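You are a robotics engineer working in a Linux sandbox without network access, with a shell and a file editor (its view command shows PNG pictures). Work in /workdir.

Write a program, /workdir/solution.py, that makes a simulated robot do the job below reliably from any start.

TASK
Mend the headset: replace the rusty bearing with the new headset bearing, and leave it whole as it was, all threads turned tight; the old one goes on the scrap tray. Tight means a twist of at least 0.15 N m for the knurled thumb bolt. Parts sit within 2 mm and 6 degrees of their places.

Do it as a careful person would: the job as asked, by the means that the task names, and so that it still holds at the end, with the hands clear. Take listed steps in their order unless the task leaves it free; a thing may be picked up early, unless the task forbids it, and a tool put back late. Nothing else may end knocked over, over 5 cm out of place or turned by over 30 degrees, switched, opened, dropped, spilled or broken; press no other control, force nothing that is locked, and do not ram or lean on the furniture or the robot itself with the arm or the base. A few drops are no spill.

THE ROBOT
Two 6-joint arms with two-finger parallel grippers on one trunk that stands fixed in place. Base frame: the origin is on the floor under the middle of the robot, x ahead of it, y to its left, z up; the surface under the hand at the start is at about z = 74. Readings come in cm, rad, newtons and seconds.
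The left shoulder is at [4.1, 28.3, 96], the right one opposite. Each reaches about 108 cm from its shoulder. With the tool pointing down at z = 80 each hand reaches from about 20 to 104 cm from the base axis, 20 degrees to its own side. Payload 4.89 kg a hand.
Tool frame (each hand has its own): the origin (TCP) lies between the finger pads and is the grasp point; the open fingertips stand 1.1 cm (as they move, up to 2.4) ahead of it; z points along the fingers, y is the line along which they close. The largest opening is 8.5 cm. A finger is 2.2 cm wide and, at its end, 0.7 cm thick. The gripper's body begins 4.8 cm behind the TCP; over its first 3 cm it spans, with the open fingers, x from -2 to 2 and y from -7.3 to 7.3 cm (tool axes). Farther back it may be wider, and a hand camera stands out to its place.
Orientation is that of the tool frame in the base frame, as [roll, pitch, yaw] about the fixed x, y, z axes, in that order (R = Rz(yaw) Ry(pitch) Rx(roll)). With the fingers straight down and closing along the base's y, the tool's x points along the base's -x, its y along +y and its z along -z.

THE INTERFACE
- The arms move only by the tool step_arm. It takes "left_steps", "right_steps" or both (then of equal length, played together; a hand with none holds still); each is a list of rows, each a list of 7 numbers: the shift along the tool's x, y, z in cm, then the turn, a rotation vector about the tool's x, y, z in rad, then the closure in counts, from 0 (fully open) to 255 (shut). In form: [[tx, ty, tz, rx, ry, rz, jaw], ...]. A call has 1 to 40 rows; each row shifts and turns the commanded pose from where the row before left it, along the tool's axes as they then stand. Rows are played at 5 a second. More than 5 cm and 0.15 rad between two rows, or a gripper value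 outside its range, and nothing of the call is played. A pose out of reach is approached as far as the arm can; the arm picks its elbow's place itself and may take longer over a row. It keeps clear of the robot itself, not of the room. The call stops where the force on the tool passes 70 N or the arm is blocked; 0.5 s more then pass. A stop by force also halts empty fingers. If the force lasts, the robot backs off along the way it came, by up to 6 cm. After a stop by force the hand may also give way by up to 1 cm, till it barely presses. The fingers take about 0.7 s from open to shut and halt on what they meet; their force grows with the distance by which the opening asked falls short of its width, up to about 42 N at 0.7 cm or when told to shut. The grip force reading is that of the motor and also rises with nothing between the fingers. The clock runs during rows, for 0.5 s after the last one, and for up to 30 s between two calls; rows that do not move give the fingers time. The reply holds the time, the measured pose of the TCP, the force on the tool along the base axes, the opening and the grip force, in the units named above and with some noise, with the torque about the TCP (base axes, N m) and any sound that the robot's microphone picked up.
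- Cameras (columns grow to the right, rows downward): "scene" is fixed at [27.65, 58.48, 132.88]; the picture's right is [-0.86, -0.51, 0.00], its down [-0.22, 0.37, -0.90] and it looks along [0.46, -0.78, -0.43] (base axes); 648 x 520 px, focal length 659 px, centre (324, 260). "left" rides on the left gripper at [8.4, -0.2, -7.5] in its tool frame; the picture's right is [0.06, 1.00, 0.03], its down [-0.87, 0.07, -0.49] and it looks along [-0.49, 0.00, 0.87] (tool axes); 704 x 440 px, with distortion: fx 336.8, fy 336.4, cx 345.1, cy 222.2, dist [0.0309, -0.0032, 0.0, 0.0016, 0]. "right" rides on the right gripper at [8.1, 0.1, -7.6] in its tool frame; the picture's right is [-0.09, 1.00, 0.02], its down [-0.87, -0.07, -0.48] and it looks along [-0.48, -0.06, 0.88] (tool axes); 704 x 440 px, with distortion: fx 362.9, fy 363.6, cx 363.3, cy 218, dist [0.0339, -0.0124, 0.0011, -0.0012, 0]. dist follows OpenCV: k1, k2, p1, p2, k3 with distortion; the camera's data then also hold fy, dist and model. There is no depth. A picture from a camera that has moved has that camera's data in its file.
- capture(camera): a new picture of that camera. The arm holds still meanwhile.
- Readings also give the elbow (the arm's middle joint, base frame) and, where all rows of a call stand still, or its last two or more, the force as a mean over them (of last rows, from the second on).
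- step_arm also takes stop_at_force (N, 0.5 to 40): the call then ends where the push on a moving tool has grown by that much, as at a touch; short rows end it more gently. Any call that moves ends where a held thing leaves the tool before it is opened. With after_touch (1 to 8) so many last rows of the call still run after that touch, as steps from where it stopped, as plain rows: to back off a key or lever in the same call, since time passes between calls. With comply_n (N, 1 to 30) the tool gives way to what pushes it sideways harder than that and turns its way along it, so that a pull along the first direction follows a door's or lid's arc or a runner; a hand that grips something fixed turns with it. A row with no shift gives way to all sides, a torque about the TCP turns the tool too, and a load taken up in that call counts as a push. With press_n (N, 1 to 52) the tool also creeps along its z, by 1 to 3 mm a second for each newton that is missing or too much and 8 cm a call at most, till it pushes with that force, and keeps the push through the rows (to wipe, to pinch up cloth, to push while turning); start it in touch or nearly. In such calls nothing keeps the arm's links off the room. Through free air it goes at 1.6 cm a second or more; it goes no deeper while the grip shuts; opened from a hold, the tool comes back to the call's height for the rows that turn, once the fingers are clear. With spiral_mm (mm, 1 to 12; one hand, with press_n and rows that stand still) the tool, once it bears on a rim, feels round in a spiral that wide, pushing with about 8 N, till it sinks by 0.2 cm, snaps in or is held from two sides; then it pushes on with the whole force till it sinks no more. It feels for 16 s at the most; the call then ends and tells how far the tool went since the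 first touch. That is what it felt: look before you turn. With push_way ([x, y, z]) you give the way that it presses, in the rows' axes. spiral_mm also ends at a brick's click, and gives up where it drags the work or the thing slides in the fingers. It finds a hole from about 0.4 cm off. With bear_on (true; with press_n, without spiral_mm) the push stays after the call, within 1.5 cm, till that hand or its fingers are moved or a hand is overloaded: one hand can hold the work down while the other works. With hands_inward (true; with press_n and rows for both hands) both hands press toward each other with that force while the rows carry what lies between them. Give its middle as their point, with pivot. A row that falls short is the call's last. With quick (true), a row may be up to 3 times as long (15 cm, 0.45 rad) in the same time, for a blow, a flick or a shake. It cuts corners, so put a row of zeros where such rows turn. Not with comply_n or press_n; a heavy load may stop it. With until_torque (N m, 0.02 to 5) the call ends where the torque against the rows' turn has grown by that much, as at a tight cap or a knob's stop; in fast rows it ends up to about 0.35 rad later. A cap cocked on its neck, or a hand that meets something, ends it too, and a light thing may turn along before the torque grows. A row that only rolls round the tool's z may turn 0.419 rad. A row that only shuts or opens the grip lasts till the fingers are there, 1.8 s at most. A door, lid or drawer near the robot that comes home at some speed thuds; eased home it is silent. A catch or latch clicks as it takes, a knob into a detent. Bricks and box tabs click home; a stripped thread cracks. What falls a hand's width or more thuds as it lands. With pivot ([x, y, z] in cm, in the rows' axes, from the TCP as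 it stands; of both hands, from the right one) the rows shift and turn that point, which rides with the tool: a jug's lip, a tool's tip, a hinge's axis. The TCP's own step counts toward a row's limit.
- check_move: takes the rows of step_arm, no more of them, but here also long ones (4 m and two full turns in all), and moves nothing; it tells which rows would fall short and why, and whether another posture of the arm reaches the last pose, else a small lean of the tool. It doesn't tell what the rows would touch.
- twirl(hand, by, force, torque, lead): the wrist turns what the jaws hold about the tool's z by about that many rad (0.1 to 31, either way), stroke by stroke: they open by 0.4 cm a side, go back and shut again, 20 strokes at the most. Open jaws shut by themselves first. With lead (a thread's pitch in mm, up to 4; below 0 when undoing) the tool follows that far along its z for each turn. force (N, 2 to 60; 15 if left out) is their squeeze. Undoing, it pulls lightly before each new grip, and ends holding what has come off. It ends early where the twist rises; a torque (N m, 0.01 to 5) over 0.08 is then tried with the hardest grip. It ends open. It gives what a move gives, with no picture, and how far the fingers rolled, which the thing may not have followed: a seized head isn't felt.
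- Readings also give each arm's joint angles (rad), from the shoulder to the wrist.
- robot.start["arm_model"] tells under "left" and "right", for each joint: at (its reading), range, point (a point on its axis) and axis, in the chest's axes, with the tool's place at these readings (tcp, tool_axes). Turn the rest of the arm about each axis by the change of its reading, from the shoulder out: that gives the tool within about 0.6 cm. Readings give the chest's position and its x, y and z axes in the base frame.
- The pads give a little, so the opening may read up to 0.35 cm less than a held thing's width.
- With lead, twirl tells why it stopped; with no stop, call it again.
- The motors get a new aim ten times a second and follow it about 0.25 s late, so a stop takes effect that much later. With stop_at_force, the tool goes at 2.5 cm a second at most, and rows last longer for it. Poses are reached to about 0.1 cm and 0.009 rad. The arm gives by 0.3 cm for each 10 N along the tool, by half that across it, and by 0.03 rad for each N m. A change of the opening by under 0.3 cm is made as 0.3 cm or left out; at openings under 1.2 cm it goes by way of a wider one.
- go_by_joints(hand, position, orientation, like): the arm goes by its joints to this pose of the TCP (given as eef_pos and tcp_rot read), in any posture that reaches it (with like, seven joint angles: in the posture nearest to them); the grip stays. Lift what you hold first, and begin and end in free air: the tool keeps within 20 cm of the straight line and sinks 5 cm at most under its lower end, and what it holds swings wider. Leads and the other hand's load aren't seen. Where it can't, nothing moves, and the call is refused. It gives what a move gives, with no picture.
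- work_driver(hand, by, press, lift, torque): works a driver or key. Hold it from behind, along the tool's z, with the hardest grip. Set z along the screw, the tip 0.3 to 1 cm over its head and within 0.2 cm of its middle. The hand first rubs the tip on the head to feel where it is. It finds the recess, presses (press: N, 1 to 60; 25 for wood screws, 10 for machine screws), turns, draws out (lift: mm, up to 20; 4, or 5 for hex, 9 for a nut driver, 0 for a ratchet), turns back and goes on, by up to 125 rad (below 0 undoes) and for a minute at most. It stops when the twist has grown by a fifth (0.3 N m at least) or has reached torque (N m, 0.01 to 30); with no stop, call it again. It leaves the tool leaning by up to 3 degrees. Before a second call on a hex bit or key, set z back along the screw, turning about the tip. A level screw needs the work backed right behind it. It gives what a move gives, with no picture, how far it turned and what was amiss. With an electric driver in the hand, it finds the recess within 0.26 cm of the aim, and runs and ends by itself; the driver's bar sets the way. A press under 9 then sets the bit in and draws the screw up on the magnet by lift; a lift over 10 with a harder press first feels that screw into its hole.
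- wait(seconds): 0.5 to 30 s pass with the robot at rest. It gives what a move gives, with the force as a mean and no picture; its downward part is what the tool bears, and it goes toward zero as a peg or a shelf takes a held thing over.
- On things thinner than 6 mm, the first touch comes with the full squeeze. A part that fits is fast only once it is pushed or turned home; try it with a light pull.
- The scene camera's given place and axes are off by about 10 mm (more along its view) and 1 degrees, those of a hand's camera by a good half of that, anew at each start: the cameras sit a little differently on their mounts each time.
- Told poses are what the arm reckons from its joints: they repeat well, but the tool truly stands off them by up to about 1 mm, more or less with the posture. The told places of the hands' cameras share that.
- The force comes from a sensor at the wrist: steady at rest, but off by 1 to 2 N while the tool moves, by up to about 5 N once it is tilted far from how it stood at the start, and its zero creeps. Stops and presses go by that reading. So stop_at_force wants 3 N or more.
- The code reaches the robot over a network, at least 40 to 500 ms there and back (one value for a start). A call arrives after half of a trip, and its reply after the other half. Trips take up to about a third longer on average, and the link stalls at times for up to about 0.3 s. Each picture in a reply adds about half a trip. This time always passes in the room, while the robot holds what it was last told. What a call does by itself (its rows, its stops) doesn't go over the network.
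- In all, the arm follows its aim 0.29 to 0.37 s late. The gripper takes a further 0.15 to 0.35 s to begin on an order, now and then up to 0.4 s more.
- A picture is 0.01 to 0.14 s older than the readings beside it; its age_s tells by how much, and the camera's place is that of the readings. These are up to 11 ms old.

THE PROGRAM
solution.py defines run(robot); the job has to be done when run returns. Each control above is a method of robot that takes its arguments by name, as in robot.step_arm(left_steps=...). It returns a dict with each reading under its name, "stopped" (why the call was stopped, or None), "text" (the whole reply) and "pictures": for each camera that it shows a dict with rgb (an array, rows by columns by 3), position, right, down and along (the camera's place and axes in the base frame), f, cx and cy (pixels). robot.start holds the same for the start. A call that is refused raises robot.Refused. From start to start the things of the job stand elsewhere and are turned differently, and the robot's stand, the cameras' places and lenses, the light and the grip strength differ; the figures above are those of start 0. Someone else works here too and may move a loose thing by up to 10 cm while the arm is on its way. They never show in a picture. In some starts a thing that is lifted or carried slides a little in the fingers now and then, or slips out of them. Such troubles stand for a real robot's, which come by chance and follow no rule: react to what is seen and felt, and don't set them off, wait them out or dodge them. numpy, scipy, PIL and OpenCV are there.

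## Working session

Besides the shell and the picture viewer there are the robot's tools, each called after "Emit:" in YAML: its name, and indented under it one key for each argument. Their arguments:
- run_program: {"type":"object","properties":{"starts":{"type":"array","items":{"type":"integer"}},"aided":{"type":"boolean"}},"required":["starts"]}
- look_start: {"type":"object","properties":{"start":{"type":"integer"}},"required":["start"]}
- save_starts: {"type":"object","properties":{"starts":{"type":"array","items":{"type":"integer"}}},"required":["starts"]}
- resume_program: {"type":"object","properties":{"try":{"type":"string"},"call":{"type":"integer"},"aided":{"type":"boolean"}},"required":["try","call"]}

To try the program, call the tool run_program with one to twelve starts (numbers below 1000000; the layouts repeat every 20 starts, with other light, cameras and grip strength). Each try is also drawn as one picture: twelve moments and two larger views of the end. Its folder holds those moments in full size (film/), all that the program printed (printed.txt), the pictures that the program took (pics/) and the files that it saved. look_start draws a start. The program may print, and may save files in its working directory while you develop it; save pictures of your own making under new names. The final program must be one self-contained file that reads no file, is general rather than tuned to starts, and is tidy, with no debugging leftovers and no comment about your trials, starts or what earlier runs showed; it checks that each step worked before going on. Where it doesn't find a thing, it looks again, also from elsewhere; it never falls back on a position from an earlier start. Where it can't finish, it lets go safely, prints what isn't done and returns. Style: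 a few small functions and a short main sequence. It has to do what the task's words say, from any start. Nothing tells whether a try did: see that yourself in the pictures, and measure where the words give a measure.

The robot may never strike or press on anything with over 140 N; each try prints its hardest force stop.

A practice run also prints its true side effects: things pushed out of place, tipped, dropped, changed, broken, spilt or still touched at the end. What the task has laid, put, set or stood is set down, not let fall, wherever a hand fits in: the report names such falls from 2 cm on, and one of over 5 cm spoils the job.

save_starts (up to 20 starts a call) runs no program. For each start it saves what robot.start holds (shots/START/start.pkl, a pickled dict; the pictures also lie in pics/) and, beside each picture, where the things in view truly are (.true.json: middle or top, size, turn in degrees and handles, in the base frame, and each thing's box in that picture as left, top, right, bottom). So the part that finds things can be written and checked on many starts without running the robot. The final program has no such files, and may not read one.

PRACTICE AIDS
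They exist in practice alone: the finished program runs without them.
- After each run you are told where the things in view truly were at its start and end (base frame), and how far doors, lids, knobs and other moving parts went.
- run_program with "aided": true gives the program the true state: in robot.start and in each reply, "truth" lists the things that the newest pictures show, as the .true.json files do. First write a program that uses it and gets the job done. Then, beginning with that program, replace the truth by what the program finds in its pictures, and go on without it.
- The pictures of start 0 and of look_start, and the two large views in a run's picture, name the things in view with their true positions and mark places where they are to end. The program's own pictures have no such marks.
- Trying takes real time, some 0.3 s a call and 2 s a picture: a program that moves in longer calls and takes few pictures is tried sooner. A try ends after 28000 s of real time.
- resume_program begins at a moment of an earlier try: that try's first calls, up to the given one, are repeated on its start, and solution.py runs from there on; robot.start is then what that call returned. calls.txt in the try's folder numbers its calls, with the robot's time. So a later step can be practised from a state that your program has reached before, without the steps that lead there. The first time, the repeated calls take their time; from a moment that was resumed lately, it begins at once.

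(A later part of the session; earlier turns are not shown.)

```bash
cd /workdir; ls; ls runs | tail -30; cat runs/027_start200/log.txt | tail -80; cat runs/027_start200/printed.txt | tail; cat runs/027_start200/calls.txt | tail -60
```

```text
dev
pics
runs
shots
solution.py
start0
tmp
023_start181
023_start183
023_start185
023_start186
023_start187
023_start188
023_start189
023_start190
023_start191
023_start193
023_start198
023_start199
024_start200
024_start201
024_start202
024_start203
024_start204
024_start205
024_start206
024_start207
024_start208
024_start209
025_start200
025_start210
025_start211
025_start212
025_start213
025_start214
026_start213
027_start200
4 see 2.50 stem [  41.81  -22.83   74.31 -280.02    0.32] [ 41.91 -18.75  75.59 -86.81   0.65] 
12 grip stem [-57.  28.] [0.   0.03 0.16]
13 hold stem [ 2.75 -0.09  5.76] 3.88
14 NEED the stem is not held straight
14 TROUBLE the stem is not held straight 
22 TROUBLE the stem slipped out of the hand 
25 follow [0.   0.08 0.   0.21] 0.90
29 see 2.50 stem [ 33.61 -26.51  74.31 -85.15   0.  ] [  37.18  -19.69   73.11 -225.15    0.  ] 
32 see 24 stem [  47.98  -30.9    74.31 -190.99    0.47] [  47.98  -30.9    74.31 -190.99    0.47] 
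34 see 24 stem [ 22.18  -7.17  74.31 -29.71   0.39] [ 42.82 -20.28  75.59  74.31   0.36] 
36 see 24 stem [  48.02  -31.3    74.31 -198.91    0.52] [  48.02  -31.3    74.31 -198.91    0.52] 
40 see 2.50 stem [  48.    -31.28   74.31 -193.76    0.51] [  48.    -31.28   74.31 -193.76    0.51] 
45 see 2.50 stem [  48.03  -31.32   74.31 -194.34    0.49] [  48.03  -31.32   74.31 -194.34    0.49] 
48 see 24 stem [  48.04  -31.25   74.31 -193.74    0.83] [  48.04  -31.25   74.31 -193.74    0.83] 
52 see 2.50 stem [  47.99  -31.26   74.31 -193.87    0.51] [  47.99  -31.26   74.31 -193.87    0.51] 
57 see 2.50 stem [  48.03  -31.32   74.31 -194.34    0.48] [  48.03  -31.32   74.31 -194.34    0.48] 
60 see 24 stem [  45.87  -20.44   74.31 -279.13    0.46] [  45.68  -20.62   75.59 -279.74    0.42] 
60 NEED the stem was not found
60 TROUBLE the stem was not found 
62 follow [-0.02  0.06  0.    0.1 ] 0.89
66 see 2.50 stem [ 33.61 -26.51  74.31 -85.15   0.  ] [  37.18  -19.69   73.11 -225.15    0.  ] 
69 see 24 stem [  48.    -30.92   74.31 -191.17    0.46] [  48.    -30.92   74.31 -191.17    0.46] 
71 see 24 stem [ 21.63  -6.74  74.31 -30.67   0.42] [ 42.83 -20.25  75.59  74.37   0.38] 
73 see 24 stem [  48.    -31.29   74.31 -193.78    0.65] [  48.    -31.29   74.31 -193.78    0.65] 
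77 see 2.50 stem [  48.05  -31.32   74.31 -194.33    0.45] [  48.05  -31.32   74.31 -194.33    0.45] 
82 see 2.50 stem [  48.01  -31.33   74.31 -194.37    0.51] [  48.01  -31.33   74.31 -194.37    0.51] 
85 see 24 stem [  48.05  -31.2    74.31 -193.56    0.86] [  48.05  -31.2    74.31 -193.56    0.86] 
89 see 2.50 stem [  47.99  -31.27   74.31 -193.85    0.5 ] [  47.99  -31.27   74.31 -193.85    0.5 ] 
94 see 2.50 stem [  48.01  -31.32   74.31 -194.36    0.47] [  48.01  -31.32   74.31 -194.36    0.47] 
97 see 24 stem [  45.86  -20.57   74.31 -282.04    0.48] [  45.66  -20.76   75.59 -280.8     0.43] 
97 NEED the stem was not found
97 TROUBLE the stem was not found 
99 follow [0.04 0.05 0.   0.12] 0.90
103 see 2.50 stem [ 33.61 -26.51  74.31 -85.15   0.  ] [  37.18  -19.69   73.11 -225.15    0.  ] 
106 see 24 stem [  48.    -30.92   74.31 -190.88    0.44] [  48.    -30.92   74.31 -190.88    0.44] 
108 see 24 stem [ 42.58 -19.88  74.31  74.33   0.38] [ 42.81 -20.28  75.59  74.2    0.36] 
110 see 24 stem [  48.02  -31.23   74.31 -193.81    0.68] [  48.02  -31.23   74.31 -193.81    0.68] 
114 see 2.50 stem [  47.96  -31.27   74.31 -193.95    0.5 ] [  47.96  -31.27   74.31 -193.95    0.5 ] 
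119 see 2.50 stem [  47.96  -31.27   74.31 -193.91    0.49] [  47.96  -31.27   74.31 -193.91    0.49] 
122 see 24 stem [  48.07  -31.18   74.31 -193.38    0.83] [  48.07  -31.18   74.31 -193.38    0.83] 
126 see 2.50 stem [  47.97  -31.26   74.31 -193.89    0.5 ] [  47.97  -31.26   74.31 -193.89    0.5 ] 
131 see 2.50 stem [  47.98  -31.25   74.31 -193.86    0.5 ] [  47.98  -31.25   74.31 -193.86    0.5 ] 
134 see 24 stem [  47.92  -16.22   74.31 -196.83    0.34] [  45.76  -20.73   75.59 -280.82    0.44] 
134 NEED the stem was not found
134 TROUBLE the stem was not found 
136 follow [0.01 0.05 0.   0.25] 0.88
140 see 2.50 stem [ 33.61 -26.51  74.31 -85.15   0.  ] [  37.28  -19.69   73.11 -220.15    0.  ] 
143 see 24 stem [  48.01  -30.9    74.31 -190.81    0.47] [  48.01  -30.9    74.31 -190.81    0.47] 
145 see 24 stem [ 21.65  -6.82  74.31 -35.64   0.44] [ 42.8  -20.26  75.59  74.42   0.38] 
147 see 24 stem [  48.02  -31.31   74.31 -199.13    0.54] [  48.02  -31.31   74.31 -199.13    0.54] 
151 see 2.50 stem [  47.97  -31.27   74.31 -193.97    0.52] [  47.97  -31.27   74.31 -193.97    0.52] 
156 see 2.50 stem [  48.02  -31.33   74.31 -194.36    0.44] [  48.02  -31.33   74.31 -194.36    0.44] 
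159 see 24 stem [  48.06  -31.22   74.31 -193.49    0.86] [  48.06  -31.22   74.31 -193.49    0.86] 
163 see 2.50 stem [  47.99  -31.28   74.31 -193.83    0.51] [  47.99  -31.28   74.31 -193.83    0.51] 
168 see 2.50 stem [  48.04  -31.3    74.31 -194.31    0.47] [  48.04  -31.3    74.31 -194.31    0.47] 
171 see 24 stem [  45.84  -20.52   74.31 -267.43    0.36] [  45.62  -20.75   75.59 -281.26    0.46] 
171 NEED the stem was not found
171 TROUBLE the stem was not found 
173 follow [0.02 0.03 0.   0.11] 0.90
177 see 2.50 stem [ 33.61 -26.51  74.31 -85.15   0.  ] [  37.07  -19.69   73.11 -225.15    0.  ] 
180 see 24 stem [  47.99  -30.92   74.31 -190.96    0.45] [  47.99  -30.92   74.31 -190.96    0.45] 
182 see 24 stem [ 42.56 -19.89  74.31  74.34   0.39] [ 42.78 -20.29  75.59  74.23   0.38] 
184 see 24 stem [  48.04  -31.3    74.31 -193.83    0.66] [  48.04  -31.3    74.31 -193.83    0.66] 
188 see 2.50 stem [  48.03  -31.32   74.31 -194.37    0.45] [  48.03  -31.32   74.31 -194.37    0.45] 
193 see 2.50 stem [  48.03  -31.3    74.31 -194.3     0.46] [  48.03  -31.3    74.31 -194.3     0.46] 
196 see 24 stem [  48.06  -31.23   74.31 -193.63    0.87] [  48.06  -31.23   74.31 -193.63    0.87] 
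200 see 2.50 stem [  48.02  -31.33   74.31 -194.29    0.48] [  48.02  -31.33   74.31 -194.29    0.48] 
205 see 2.50 stem [  48.04  -31.3    74.31 -194.19    0.5 ] [  48.04  -31.3    74.31 -194.19    0.5 ] 
208 see 24 stem [  45.82  -20.64   74.31 -281.56    0.45] [  45.68  -20.8    75.59 -281.22    0.48] 
208 NEED the stem was not found
208 TROUBLE the stem was not found 
The headset is not mended: the stem was not found. Not done: look around, <lambda>, <lambda>, <lambda>, <lambda>, <lambda>, <lambda>.
485 1566.9 s step_arm
486 1568.0 s step_arm
487 1574.9 s step_arm
488 1575.0 s capture
489 1586.5 s step_arm
490 1588.0 s step_arm
491 1588.1 s capture
492 1603.0 s check_move
493 1604.5 s step_arm
494 1611.4 s step_arm
495 1611.5 s capture
496 1620.2 s check_move
497 1622.9 s step_arm
498 1624.1 s step_arm
499 1631.0 s step_arm
500 1631.1 s capture
501 1642.3 s step_arm
502 1644.6 s step_arm
503 1644.7 s capture
504 1661.0 s step_arm
505 1661.1 s capture
506 1661.3 s check_move
507 1663.1 s step_arm
508 1670.0 s step_arm
509 1670.1 s capture
510 1681.0 s step_arm
511 1682.5 s step_arm
512 1682.7 s capture
513 1698.6 s step_arm
514 1698.7 s capture
515 1715.2 s step_arm
516 1715.3 s capture
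517 1730.3 s check_move
518 1732.2 s step_arm
519 1739.1 s step_arm
520 1739.2 s capture
521 1747.9 s check_move
522 1750.6 s step_arm
523 1751.8 s step_arm
524 1758.7 s step_arm
525 1758.8 s capture
526 1769.8 s step_arm
527 1771.3 s step_arm
528 1771.4 s capture
529 1785.9 s check_move
530 1787.4 s step_arm
531 1794.3 s step_arm
532 1794.4 s capture
533 1803.3 s check_move
534 1806.0 s step_arm
535 1807.1 s step_arm
536 1814.0 s step_arm
537 1814.2 s capture
538 1825.6 s step_arm
539 1828.0 s step_arm
540 1828.1 s capture
541 1845.0 s step_arm
542 1846.2 s step_arm
543 1847.7 s step_arm
544 1850.8 s step_arm
```

```bash
cd /workdir/dev; cat p0_head.py p1_shapes.py p2_vision.py
```

```text
"""Mend the headset: strip the fork, swap the rusty bearing for the new one and build it up again.

The right hand takes the stack off and puts it back; the left hand, leaning so that the steerer
passes its palm, changes the bearing. Lengths are in cm and angles in degrees. The pose of a thing
is [x, y, z, yaw] of the middle of its foot; one that has tipped over has its tilt as a fifth number.
"""
from contextlib import suppress
from dataclasses import dataclass
from itertools import chain, product

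import cv2
import numpy as np
from scipy.ndimage import map_coordinates
from scipy.optimize import least_squares
from scipy.spatial import ConvexHull
from scipy.spatial.transform import Rotation


# ---------------------------------------------------------------- what the things look like

def red(rgb):
    return (rgb[..., 0] - rgb[..., 1]) / (rgb.sum(-1) + 30)


def teal(rgb):
    return -red(rgb)


def blue(rgb):
    return (rgb[..., 2] - rgb[..., 0]) / (rgb.sum(-1) + 30)


def gold(rgb):
    return -blue(rgb)


def pale(rgb):
    return np.log(rgb[..., 1] + 25) / 3


def dark(rgb):
    return -np.log(rgb.max(-1) + 25) / 3


def rust(rgb):
    return -abs(red(rgb) - 0.24)


def grey(rgb):
    return -2 * abs(blue(rgb))


def lathe(*profile):
    """Points of a round solid about the z axis, from (radius, height) pairs."""
    a = np.linspace(0, 2 * np.pi, 48, endpoint=False)
    return np.vstack([np.c_[r * np.cos(a), r * np.sin(a), np.full(48, z)] for r, z in profile])


def pipe(radius, start, end):
    way = np.subtract(end, start)
    turn = Rotation.align_vectors([way], [[0, 0, 1]])[0]
    return turn.apply(lathe((radius, 0), (radius, np.linalg.norm(way)))) + start


def box(xs, ys, zs):
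    return np.array([[x, y, z] for x in xs for y in ys for z in zs], float)


def fingertip(gap):
    """How far the fingertips stand ahead of the TCP at this opening."""
    return np.interp(gap, [0, 1.5, 2.5, 3.5, 4.7, 5.85, 7.2, 8.5], [2.43, 2.46, 2.41, 2.33, 2.18, 1.96, 1.6, 1.11])


def finger_solids(gap):
    """The pads and links of both fingers in the tool's axes, with a little to spare."""
    y, z = gap / 2 - 0.1, fingertip(gap) + 0.15
    pad = np.vstack([box((-1.25, 1.25), (y, y + 1), [z]), box((-1.25, 1.25), (y, y + 1.8), [z - 4])])
    links = np.vstack([box((-1.6, 1.6), (y, y + 3), [z - 3.6]), box((-2, 2), (y, 7.5), [-5])])
    return [solid * [1, side, 1] for solid in (pad, links) for side in (-1, 1)]


def hand_balls(gap):
    """Balls that fill the hand and its camera, as x, y, z in the tool's axes and radius."""
    y = gap / 2 + 0.5
    return np.array([[0, -y, 0.4, 1.3], [0, y, 0.4, 1.3], [0, -4.6, -3.6, 2.4], [0, 4.6, -3.6, 2.4],
                     [0, 0, -7.5, 4.2], [0, 0, -14, 4.5], [0, 0, -21, 5], [9.3, 0, -8.4, 3.6]])


@dataclass(eq=False)
class Shape:
    """A thing as the camera sees it: convex solids of one tint, with the rims of a hole through them."""
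    name: str
    tint: object
    solids: list
    rims: tuple = ()
    period: int = 0  # the turn after which it looks the same; 0 for round things
    screens: tuple = ()  # solids of other things that hide a part of it

    @property
    def height(self):
        return max(solid[:, 2].max() for solid in self.solids)


def bore(radius, *heights):
    return tuple(lathe((radius, z)) for z in heights)


BOARD = Shape('board', pale, [box((-22, 22), (-15.5, 15.5), [0])], period=180)
PLATE = Shape('fork stand', blue, [box((-7, 7), (-7, 7), (0.3, 1.28))], period=90)
HOLDER = Shape('bolt holder', dark, [lathe((0.37, 0))])
TRAY = Shape('scrap tray', red, [box((-5.4, 5.4), (-4.4, 4.4), (0.3, 2.6))], period=180)
BEARING = Shape('new bearing', blue, [lathe((1.9, 0.7))], bore(1.65, 0.7))
RUSTY = Shape('rusty bearing', rust, [lathe((2.05, 0), (2.05, 0.7))], bore(1.48, 0.05, 0.65))
SCRAPPED = Shape('rusty bearing on the tray', teal, RUSTY.solids, RUSTY.rims)
BOLT = Shape('thumb bolt', blue, [lathe((1.2, 4))])
LYING_BOLT = Shape('thumb bolt', grey, [lathe((1.15, 2.8), (1.25, 2.9), (1.25, 3.9), (1.15, 4)),
                                        lathe((0.27, 0.05), (0.28, 3))], period=360)
UPENDED_BOLT = Shape('thumb bolt', grey, [lathe((1.23, 2.8)), lathe((0.29, 0), (0.3, 2.8))])
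CAP = Shape('top cap', red, [lathe((1.72, 0.63), (1.72, 1.07))])
BOLTED_CAP = Shape('top cap', red, CAP.solids, screens=(lathe((1.4, 1.7), (1.4, 2.8)),))
SPACER = Shape('spacer', gold, [lathe((1.8, 0), (1.8, 1.2))], bore(1.48, 0.05, 1.15))
COVER = Shape('bearing cover', dark, [lathe((2.35, 0), (2.35, 0.35), (1.85, 0.9))], bore(1.48, 0.05, 0.9))
UPENDED_COVER = Shape('bearing cover', dark, [lathe((2.35, 0), (2.35, 0.05))], COVER.rims)
STEM = Shape('stem', dark, [lathe((1.93, 0), (1.93, 4)), pipe(1.95, [5, -2, 2], [5, 2, 2]),
                            box((1.6, 4), (-1.25, 1.25), (0.6, 3.4)), box((-2.7, -1.6), (-0.9, 0.9), (0.4, 3.6))],
             bore(1.48, 0.05, 3.95), 360)
TUBE = Shape('head tube', teal, [lathe((2.4, 0), (2.4, 9)), pipe(1.27, [0, 0, 7.2], [-5.6, 0, 7.2]),
                                 pipe(1.55, [-1, 0, 3.6], [-5.1, 0, 2.1])], period=360)
# How a part may lie after a fall: its looks, the height of its foot and the play in that, and its tilt.
FALLEN = [(LYING_BOLT, 0.28, 0.5, 71), (LYING_BOLT, 1.25, 0.5, 90),
          (UPENDED_BOLT, 4, 0.5, 180), (CAP, 1.07, 0.5, 180), (UPENDED_COVER, 0.9, 0.5, 180),
          *((ring, 0.7, 1.3, 22) for ring in (BEARING, RUSTY, CAP, SPACER, COVER))]
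GROUND = [box((-90, 90), (-90, 90), (-5, -1.35)), box((-22, 22), (-15.5, 15.5), (-2, 0)),
          box((14.5, 17.5), (6.5, 9.5), (0, 3))]  # table, board and bolt holder
FORK = [lathe((2.5, 1.3), (2.3, 4.6)), lathe((1.5, 4.6), (1.5, 19.6))]


@dataclass(eq=False)
class Part:
    """A thing as the hand takes it."""
    shape: Shape
    width: float  # between the fingers
    hold: float  # height of the fingertips over its foot
    seat: float  # height of its foot over the board when it is on the fork
    ledges: tuple  # heights over its seat at which it can catch on the way down
    rest: tuple  # where it waits, in the board's axes
    rest_ledges: tuple = ()
    lean: float = 0  # of the hand that holds it
    firm: bool = True  # whether it stays straight in the grip when it is pressed on a ledge
    slack: float = 0.15  # how far over its seat it may be let go


TABLE, BOLT_TOP, CLEAR = -1.2, 21.95, 22.5  # heights over the board
LEAN = 39  # of a hand whose palm has to pass the steerer
LEANS = (28, 0, LEAN, -LEAN, 71, -71, 100, -100)  # against a part that is hard to get at
FREE_SPOT = (-17.5, -3, 0)  # in the board's axes; both hands reach it
THUMB_BOLT = Part(BOLT, 2.52, 2.6, 18.5, (1.85,), (16, 8, 0.6), (2.4,), firm=False, slack=0.5)
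TOP_CAP = Part(CAP, 3.47, 0.68, 19.25, (0.35,), (17.5, -1, 0))
BAR_STEM = Part(STEM, 3.89, 1.2, 15.85, (3.75,), (2, -12, 0))
SPACER_RING = Part(SPACER, 3.6, 0.15, 14.65, (4.95,), (-6.5, -12, 0))
BEARING_COVER = Part(COVER, 4.68, 0.07, 13.75, (5.85,), (-14, -11.5, 0), firm=False)
HEAD_TUBE = Part(TUBE, 4.8, 8.05, 4.75, (14.85, 6.5, 0.6), (17.5, -10.5, 0), slack=0.48)
OLD_BEARING = Part(RUSTY, 4.08, 0.1, 4.65, (14.95,), (-17.5, 10, 0), lean=LEAN)
NEW_BEARING = Part(BEARING, 4.08, 0.1, 4.65, (14.95,), (-17.5, 10, 0), lean=LEAN)
STACK = [TOP_CAP, BAR_STEM, SPACER_RING, BEARING_COVER, HEAD_TUBE]


# ---------------------------------------------------------------- seeing

def spin(yaw, tilt=0):
    return Rotation.from_euler('ZY', [yaw, tilt], degrees=True).as_matrix()


def placed(points, pose):
    return np.asarray(points) @ spin(*pose[3:]).T + pose[:3]


def upended(pose):
    return len(pose) > 4 and pose[4] == 180


def aslant(pose):
    return len(pose) > 4 and not upended(pose)


class View:
    """A picture with its camera, whose told place is corrected by fix (a shift and a turn)."""

    def __init__(self, picture, fix):
        self.picture = picture
        axes = np.array([picture['right'], picture['down'], picture['along']]).T
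        self.place = picture['position'] + axes @ fix[:3]
        self.axes = axes @ Rotation.from_rotvec(fix[3:], degrees=True).as_matrix()

    def project(self, points):
        p = self.picture
        q = (points - self.place) @ self.axes
        x, y = np.moveaxis(np.clip(q[..., :2] / np.maximum(q[..., 2:], 0.1), -1.5, 1.5), -1, 0)
        k1, k2, p1, p2, k3 = p.get('dist', np.zeros(5))
        r = x * x + y * y
        radial = 1 + r * (k1 + r * (k2 + r * k3))
        u = x * radial + 2 * p1 * x * y + p2 * (r + 2 * x * x)
        v = y * radial + 2 * p2 * x * y + p1 * (r + 2 * y * y)
        return np.stack([u * p['f'] + p['cx'], v * p.get('fy', p['f']) + p['cy']], -1)

    def shows(self, pixels):
        """Which pixels lie in the picture and well off the solids that are known to be in the way."""
        clear = np.ones(self.picture['rgb'].shape[:2], np.uint8)
        for solid in self.picture['hidden']:
            cv2.fillConvexPoly(clear, cv2.convexHull(self.project(solid).astype(np.int32)), 0)
        return map_coordinates(cv2.erode(clear, np.ones((9, 9))), [pixels[..., 1], pixels[..., 0]], order=0) > 0

    def colours(self, pixels):
        at = [pixels[..., 1], pixels[..., 0]]
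        return np.stack([map_coordinates(self.picture['rgb'][..., c], at, float, 1, 'nearest')
                         for c in range(3)], -1)

    def cast(self, points, z):
        """Where the lines of sight through the points meet the level z."""
        rays = points - self.place
        return self.place[:2] + rays[:, :2] * (z - self.place[2]) / rays[:, 2:]


def scan(view, shape, guess, reach, cell):
    """The few poses, up to reach from the guess, where the shape's tint stands out best from its surroundings."""
    z, period = placed([0, 0, shape.height / 2], guess)[2], 360 if aslant(guess) else shape.period
    half = int((max(np.linalg.norm(s, axis=1).max() for s in shape.solids) * 1.3 + 1) / cell)
    steps = np.arange(-half - int(reach / cell), half + int(reach / cell) + 1) * cell
    x, y = np.meshgrid(guess[0] + steps, guess[1] + steps)
    pixels = view.project(np.dstack([x, y, np.full_like(x, z)]))
    shown = view.shows(pixels).astype(float)
    tint = shape.tint(view.colours(pixels)) * shown

    def mask(points, yaw):
        flat = (view.cast(placed(points, np.r_[guess[:3], yaw, guess[4:]]), z) - guess[:2]) / cell + half
        corners = cv2.convexHull(np.round(flat * 8).astype(np.int32))
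        return cv2.fillConvexPoly(np.zeros((2 * half + 1,) * 2, np.uint8), corners, 1, shift=3)

    def mean(values, area):
        total, share = (cv2.filter2D(a, -1, area / area.sum())[half:-half, half:-half] for a in (values, shown))
        return np.where(share > 0.5, total / np.maximum(share, 0.5), np.nan)

    scores, band = [], cv2.getStructuringElement(cv2.MORPH_ELLIPSE, (9, 9))
    yaws = guess[3] + np.arange(-period / 2, period / 2 + 1, 12 if aslant(guess) else 5)
    for yaw in yaws:
        body = np.max([mask(solid, yaw) for solid in shape.solids], 0)
        if shape.rims:
            body = body * (1 - np.min([mask(rim, yaw) for rim in shape.rims], 0))
        inner, outer = body - cv2.erode(body, band), cv2.dilate(body, band) - body
        around = mean(tint, outer)
        unevenness = np.sqrt(abs(mean(tint ** 2, outer) - around ** 2))
        scores.append(np.nan_to_num(mean(tint, inner) - around - 0.7 * unevenness, nan=-1))
    scores, x, y = np.array(scores), x[half:-half, half:-half], y[half:-half, half:-half]
    for _ in range(1 + int(reach / 6)):
        turn, row, col = np.unravel_index(scores.argmax(), scores.shape)
        scores[:, np.hypot(x - x[row, col], y - y[row, col]) < 3] = -1
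        yield np.r_[x[row, col], y[row, col], guess[2], yaws[turn], guess[4:]]


def outline(view, shape, pose):
    """Points of the shape that form its outline in the picture, and the outward normals there."""
    solids, rims, screens = ([ConvexHull(view.project(placed(body, pose)), qhull_options='QJ') for body in bodies]
                             for bodies in (shape.solids, shape.rims, shape.screens))
    points, normals = [], []
    for body, hull in zip([*shape.solids, *shape.rims], solids + rims):
        for (a, b), line in zip(hull.simplices, hull.equations):
            count = int(min(np.linalg.norm(hull.points[a] - hull.points[b]) / 6, 30)) + 1
            points += [body[a] + (body[b] - body[a]) * (k + 0.5) / count for k in range(count)]
            normals += [-line[:2] if hull in rims else line[:2]] * count
    points, normals = np.array(points), np.array(normals)
    pixels = view.project(placed(points, pose))
    beyond = pixels + 2.5 * normals

    def within(hulls):
        return sum((beyond @ hull.equations[:, :2].T + hull.equations[:, 2]).max(1) < 0 for hull in hulls)

    free = (within(solids) == 0) | (within(rims) == max(len(rims), 1))
    keep = free & (within(screens) == 0) & view.shows(pixels)
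    return points[keep], normals[keep]


def edges(view, shape, pose, reach):
    """Match the outline with the places, up to reach pixels across it, where the shape's tint falls off."""
    points, normals = outline(view, shape, pose)
    pixels = view.project(placed(points, pose))
    steps = np.arange(-reach - 2, reach + 2.1, 0.25)
    rgb = view.colours(pixels[:, None] + normals[:, None] * steps[:, None])
    fall = shape.tint(rgb[:, :-16]) - shape.tint(rgb[:, 16:])
    slope = np.linalg.norm(rgb[:, 4:-12] - rgb[:, 12:-4], axis=-1)
    steps = steps[8:-8]
    best = (fall * np.sqrt(slope) * (1 - 0.4 * (steps / reach) ** 2)).argmax(1)
    weight = (abs(steps - steps[best, None]) <= 1.5) * slope ** 4 + 1e-9
    shift = weight @ steps / weight.sum(1)
    clear = fall[np.arange(len(best)), best] > 0.035
    return points[clear], normals[clear], (pixels + normals * shift[:, None])[clear], len(points)


def misfit(view, match, pose):
    points, normals, pixels, _ = match
    return ((view.project(placed(points, pose)) - pixels) * normals).sum(1)


def refine(view, shape, pose):
    """Fit the pose to the picture; also gives the share of the outline that then agrees with it."""
    free = np.eye(len(pose))[[0, 1, 3] if shape.period else [0, 1, 2, 3, 4] if aslant(pose) else [0, 1]]
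    most = free @ [3, 3, 0.2, 30, 6][:len(pose)]
    for reach in (10, 6, 3, 3):
        match = edges(view, shape, pose, reach)
        step = least_squares(lambda d: np.r_[misfit(view, match, pose + d @ free), 0.02 * d],
                             0 * most, bounds=(-most, most), loss='cauchy', f_scale=reach / 4).x
        pose = pose + step @ free
    return pose, (abs(misfit(view, match, pose)) < 1.5).sum() / max(match[3], 30)


def fit(view, shape, guesses, reach, cell, possible=lambda pose: True):
    """The possible pose near one of the guesses that agrees best with the picture, and its share."""
    fits = [refine(view, shape, pose) for guess in guesses for pose in scan(view, shape, guess, reach, cell)]
    return max(((pose, share * possible(pose)) for pose, share in fits), key=lambda found: found[1])


def calibrate(pictures, stand, height_known):
    """Fit the camera's mounting error and the pose of the fork stand to views of the whole headset.

    Also gives the share of the outlines that then agrees with the pictures.
    """
    plate, cap = (PLATE, np.zeros(4)), (BOLTED_CAP, np.array([0, 0, 19.25, 0]))
    state = np.r_[np.zeros(6), stand]
    for reach, marks in [(24, [plate]), (10, [plate]), *((r, [plate, cap]) for r in (16, 8, 4, 3))]:
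        matches = [[(edges(View(p, state[:6]), shape, state[6:] + up, reach), up) for shape, up in marks]
                   for p in pictures]

        def errors(s):
            views = [View(p, s[:6]) for p in pictures]
            return np.concatenate([misfit(v, m, s[6:] + up) for v, ms in zip(views, matches) for m, up in ms])

        free = np.delete(np.eye(10), [8] if height_known else [], 0)
        state = state + least_squares(lambda d: np.r_[errors(state + d @ free), (state + d @ free)[:6]],
                                      np.zeros(len(free)), loss='cauchy', f_scale=reach / 4).x @ free
    return state[:6], state[6:], (abs(errors(state)) < 1.5).sum() / sum(m[3] for ms in matches for m, _ in ms)
```

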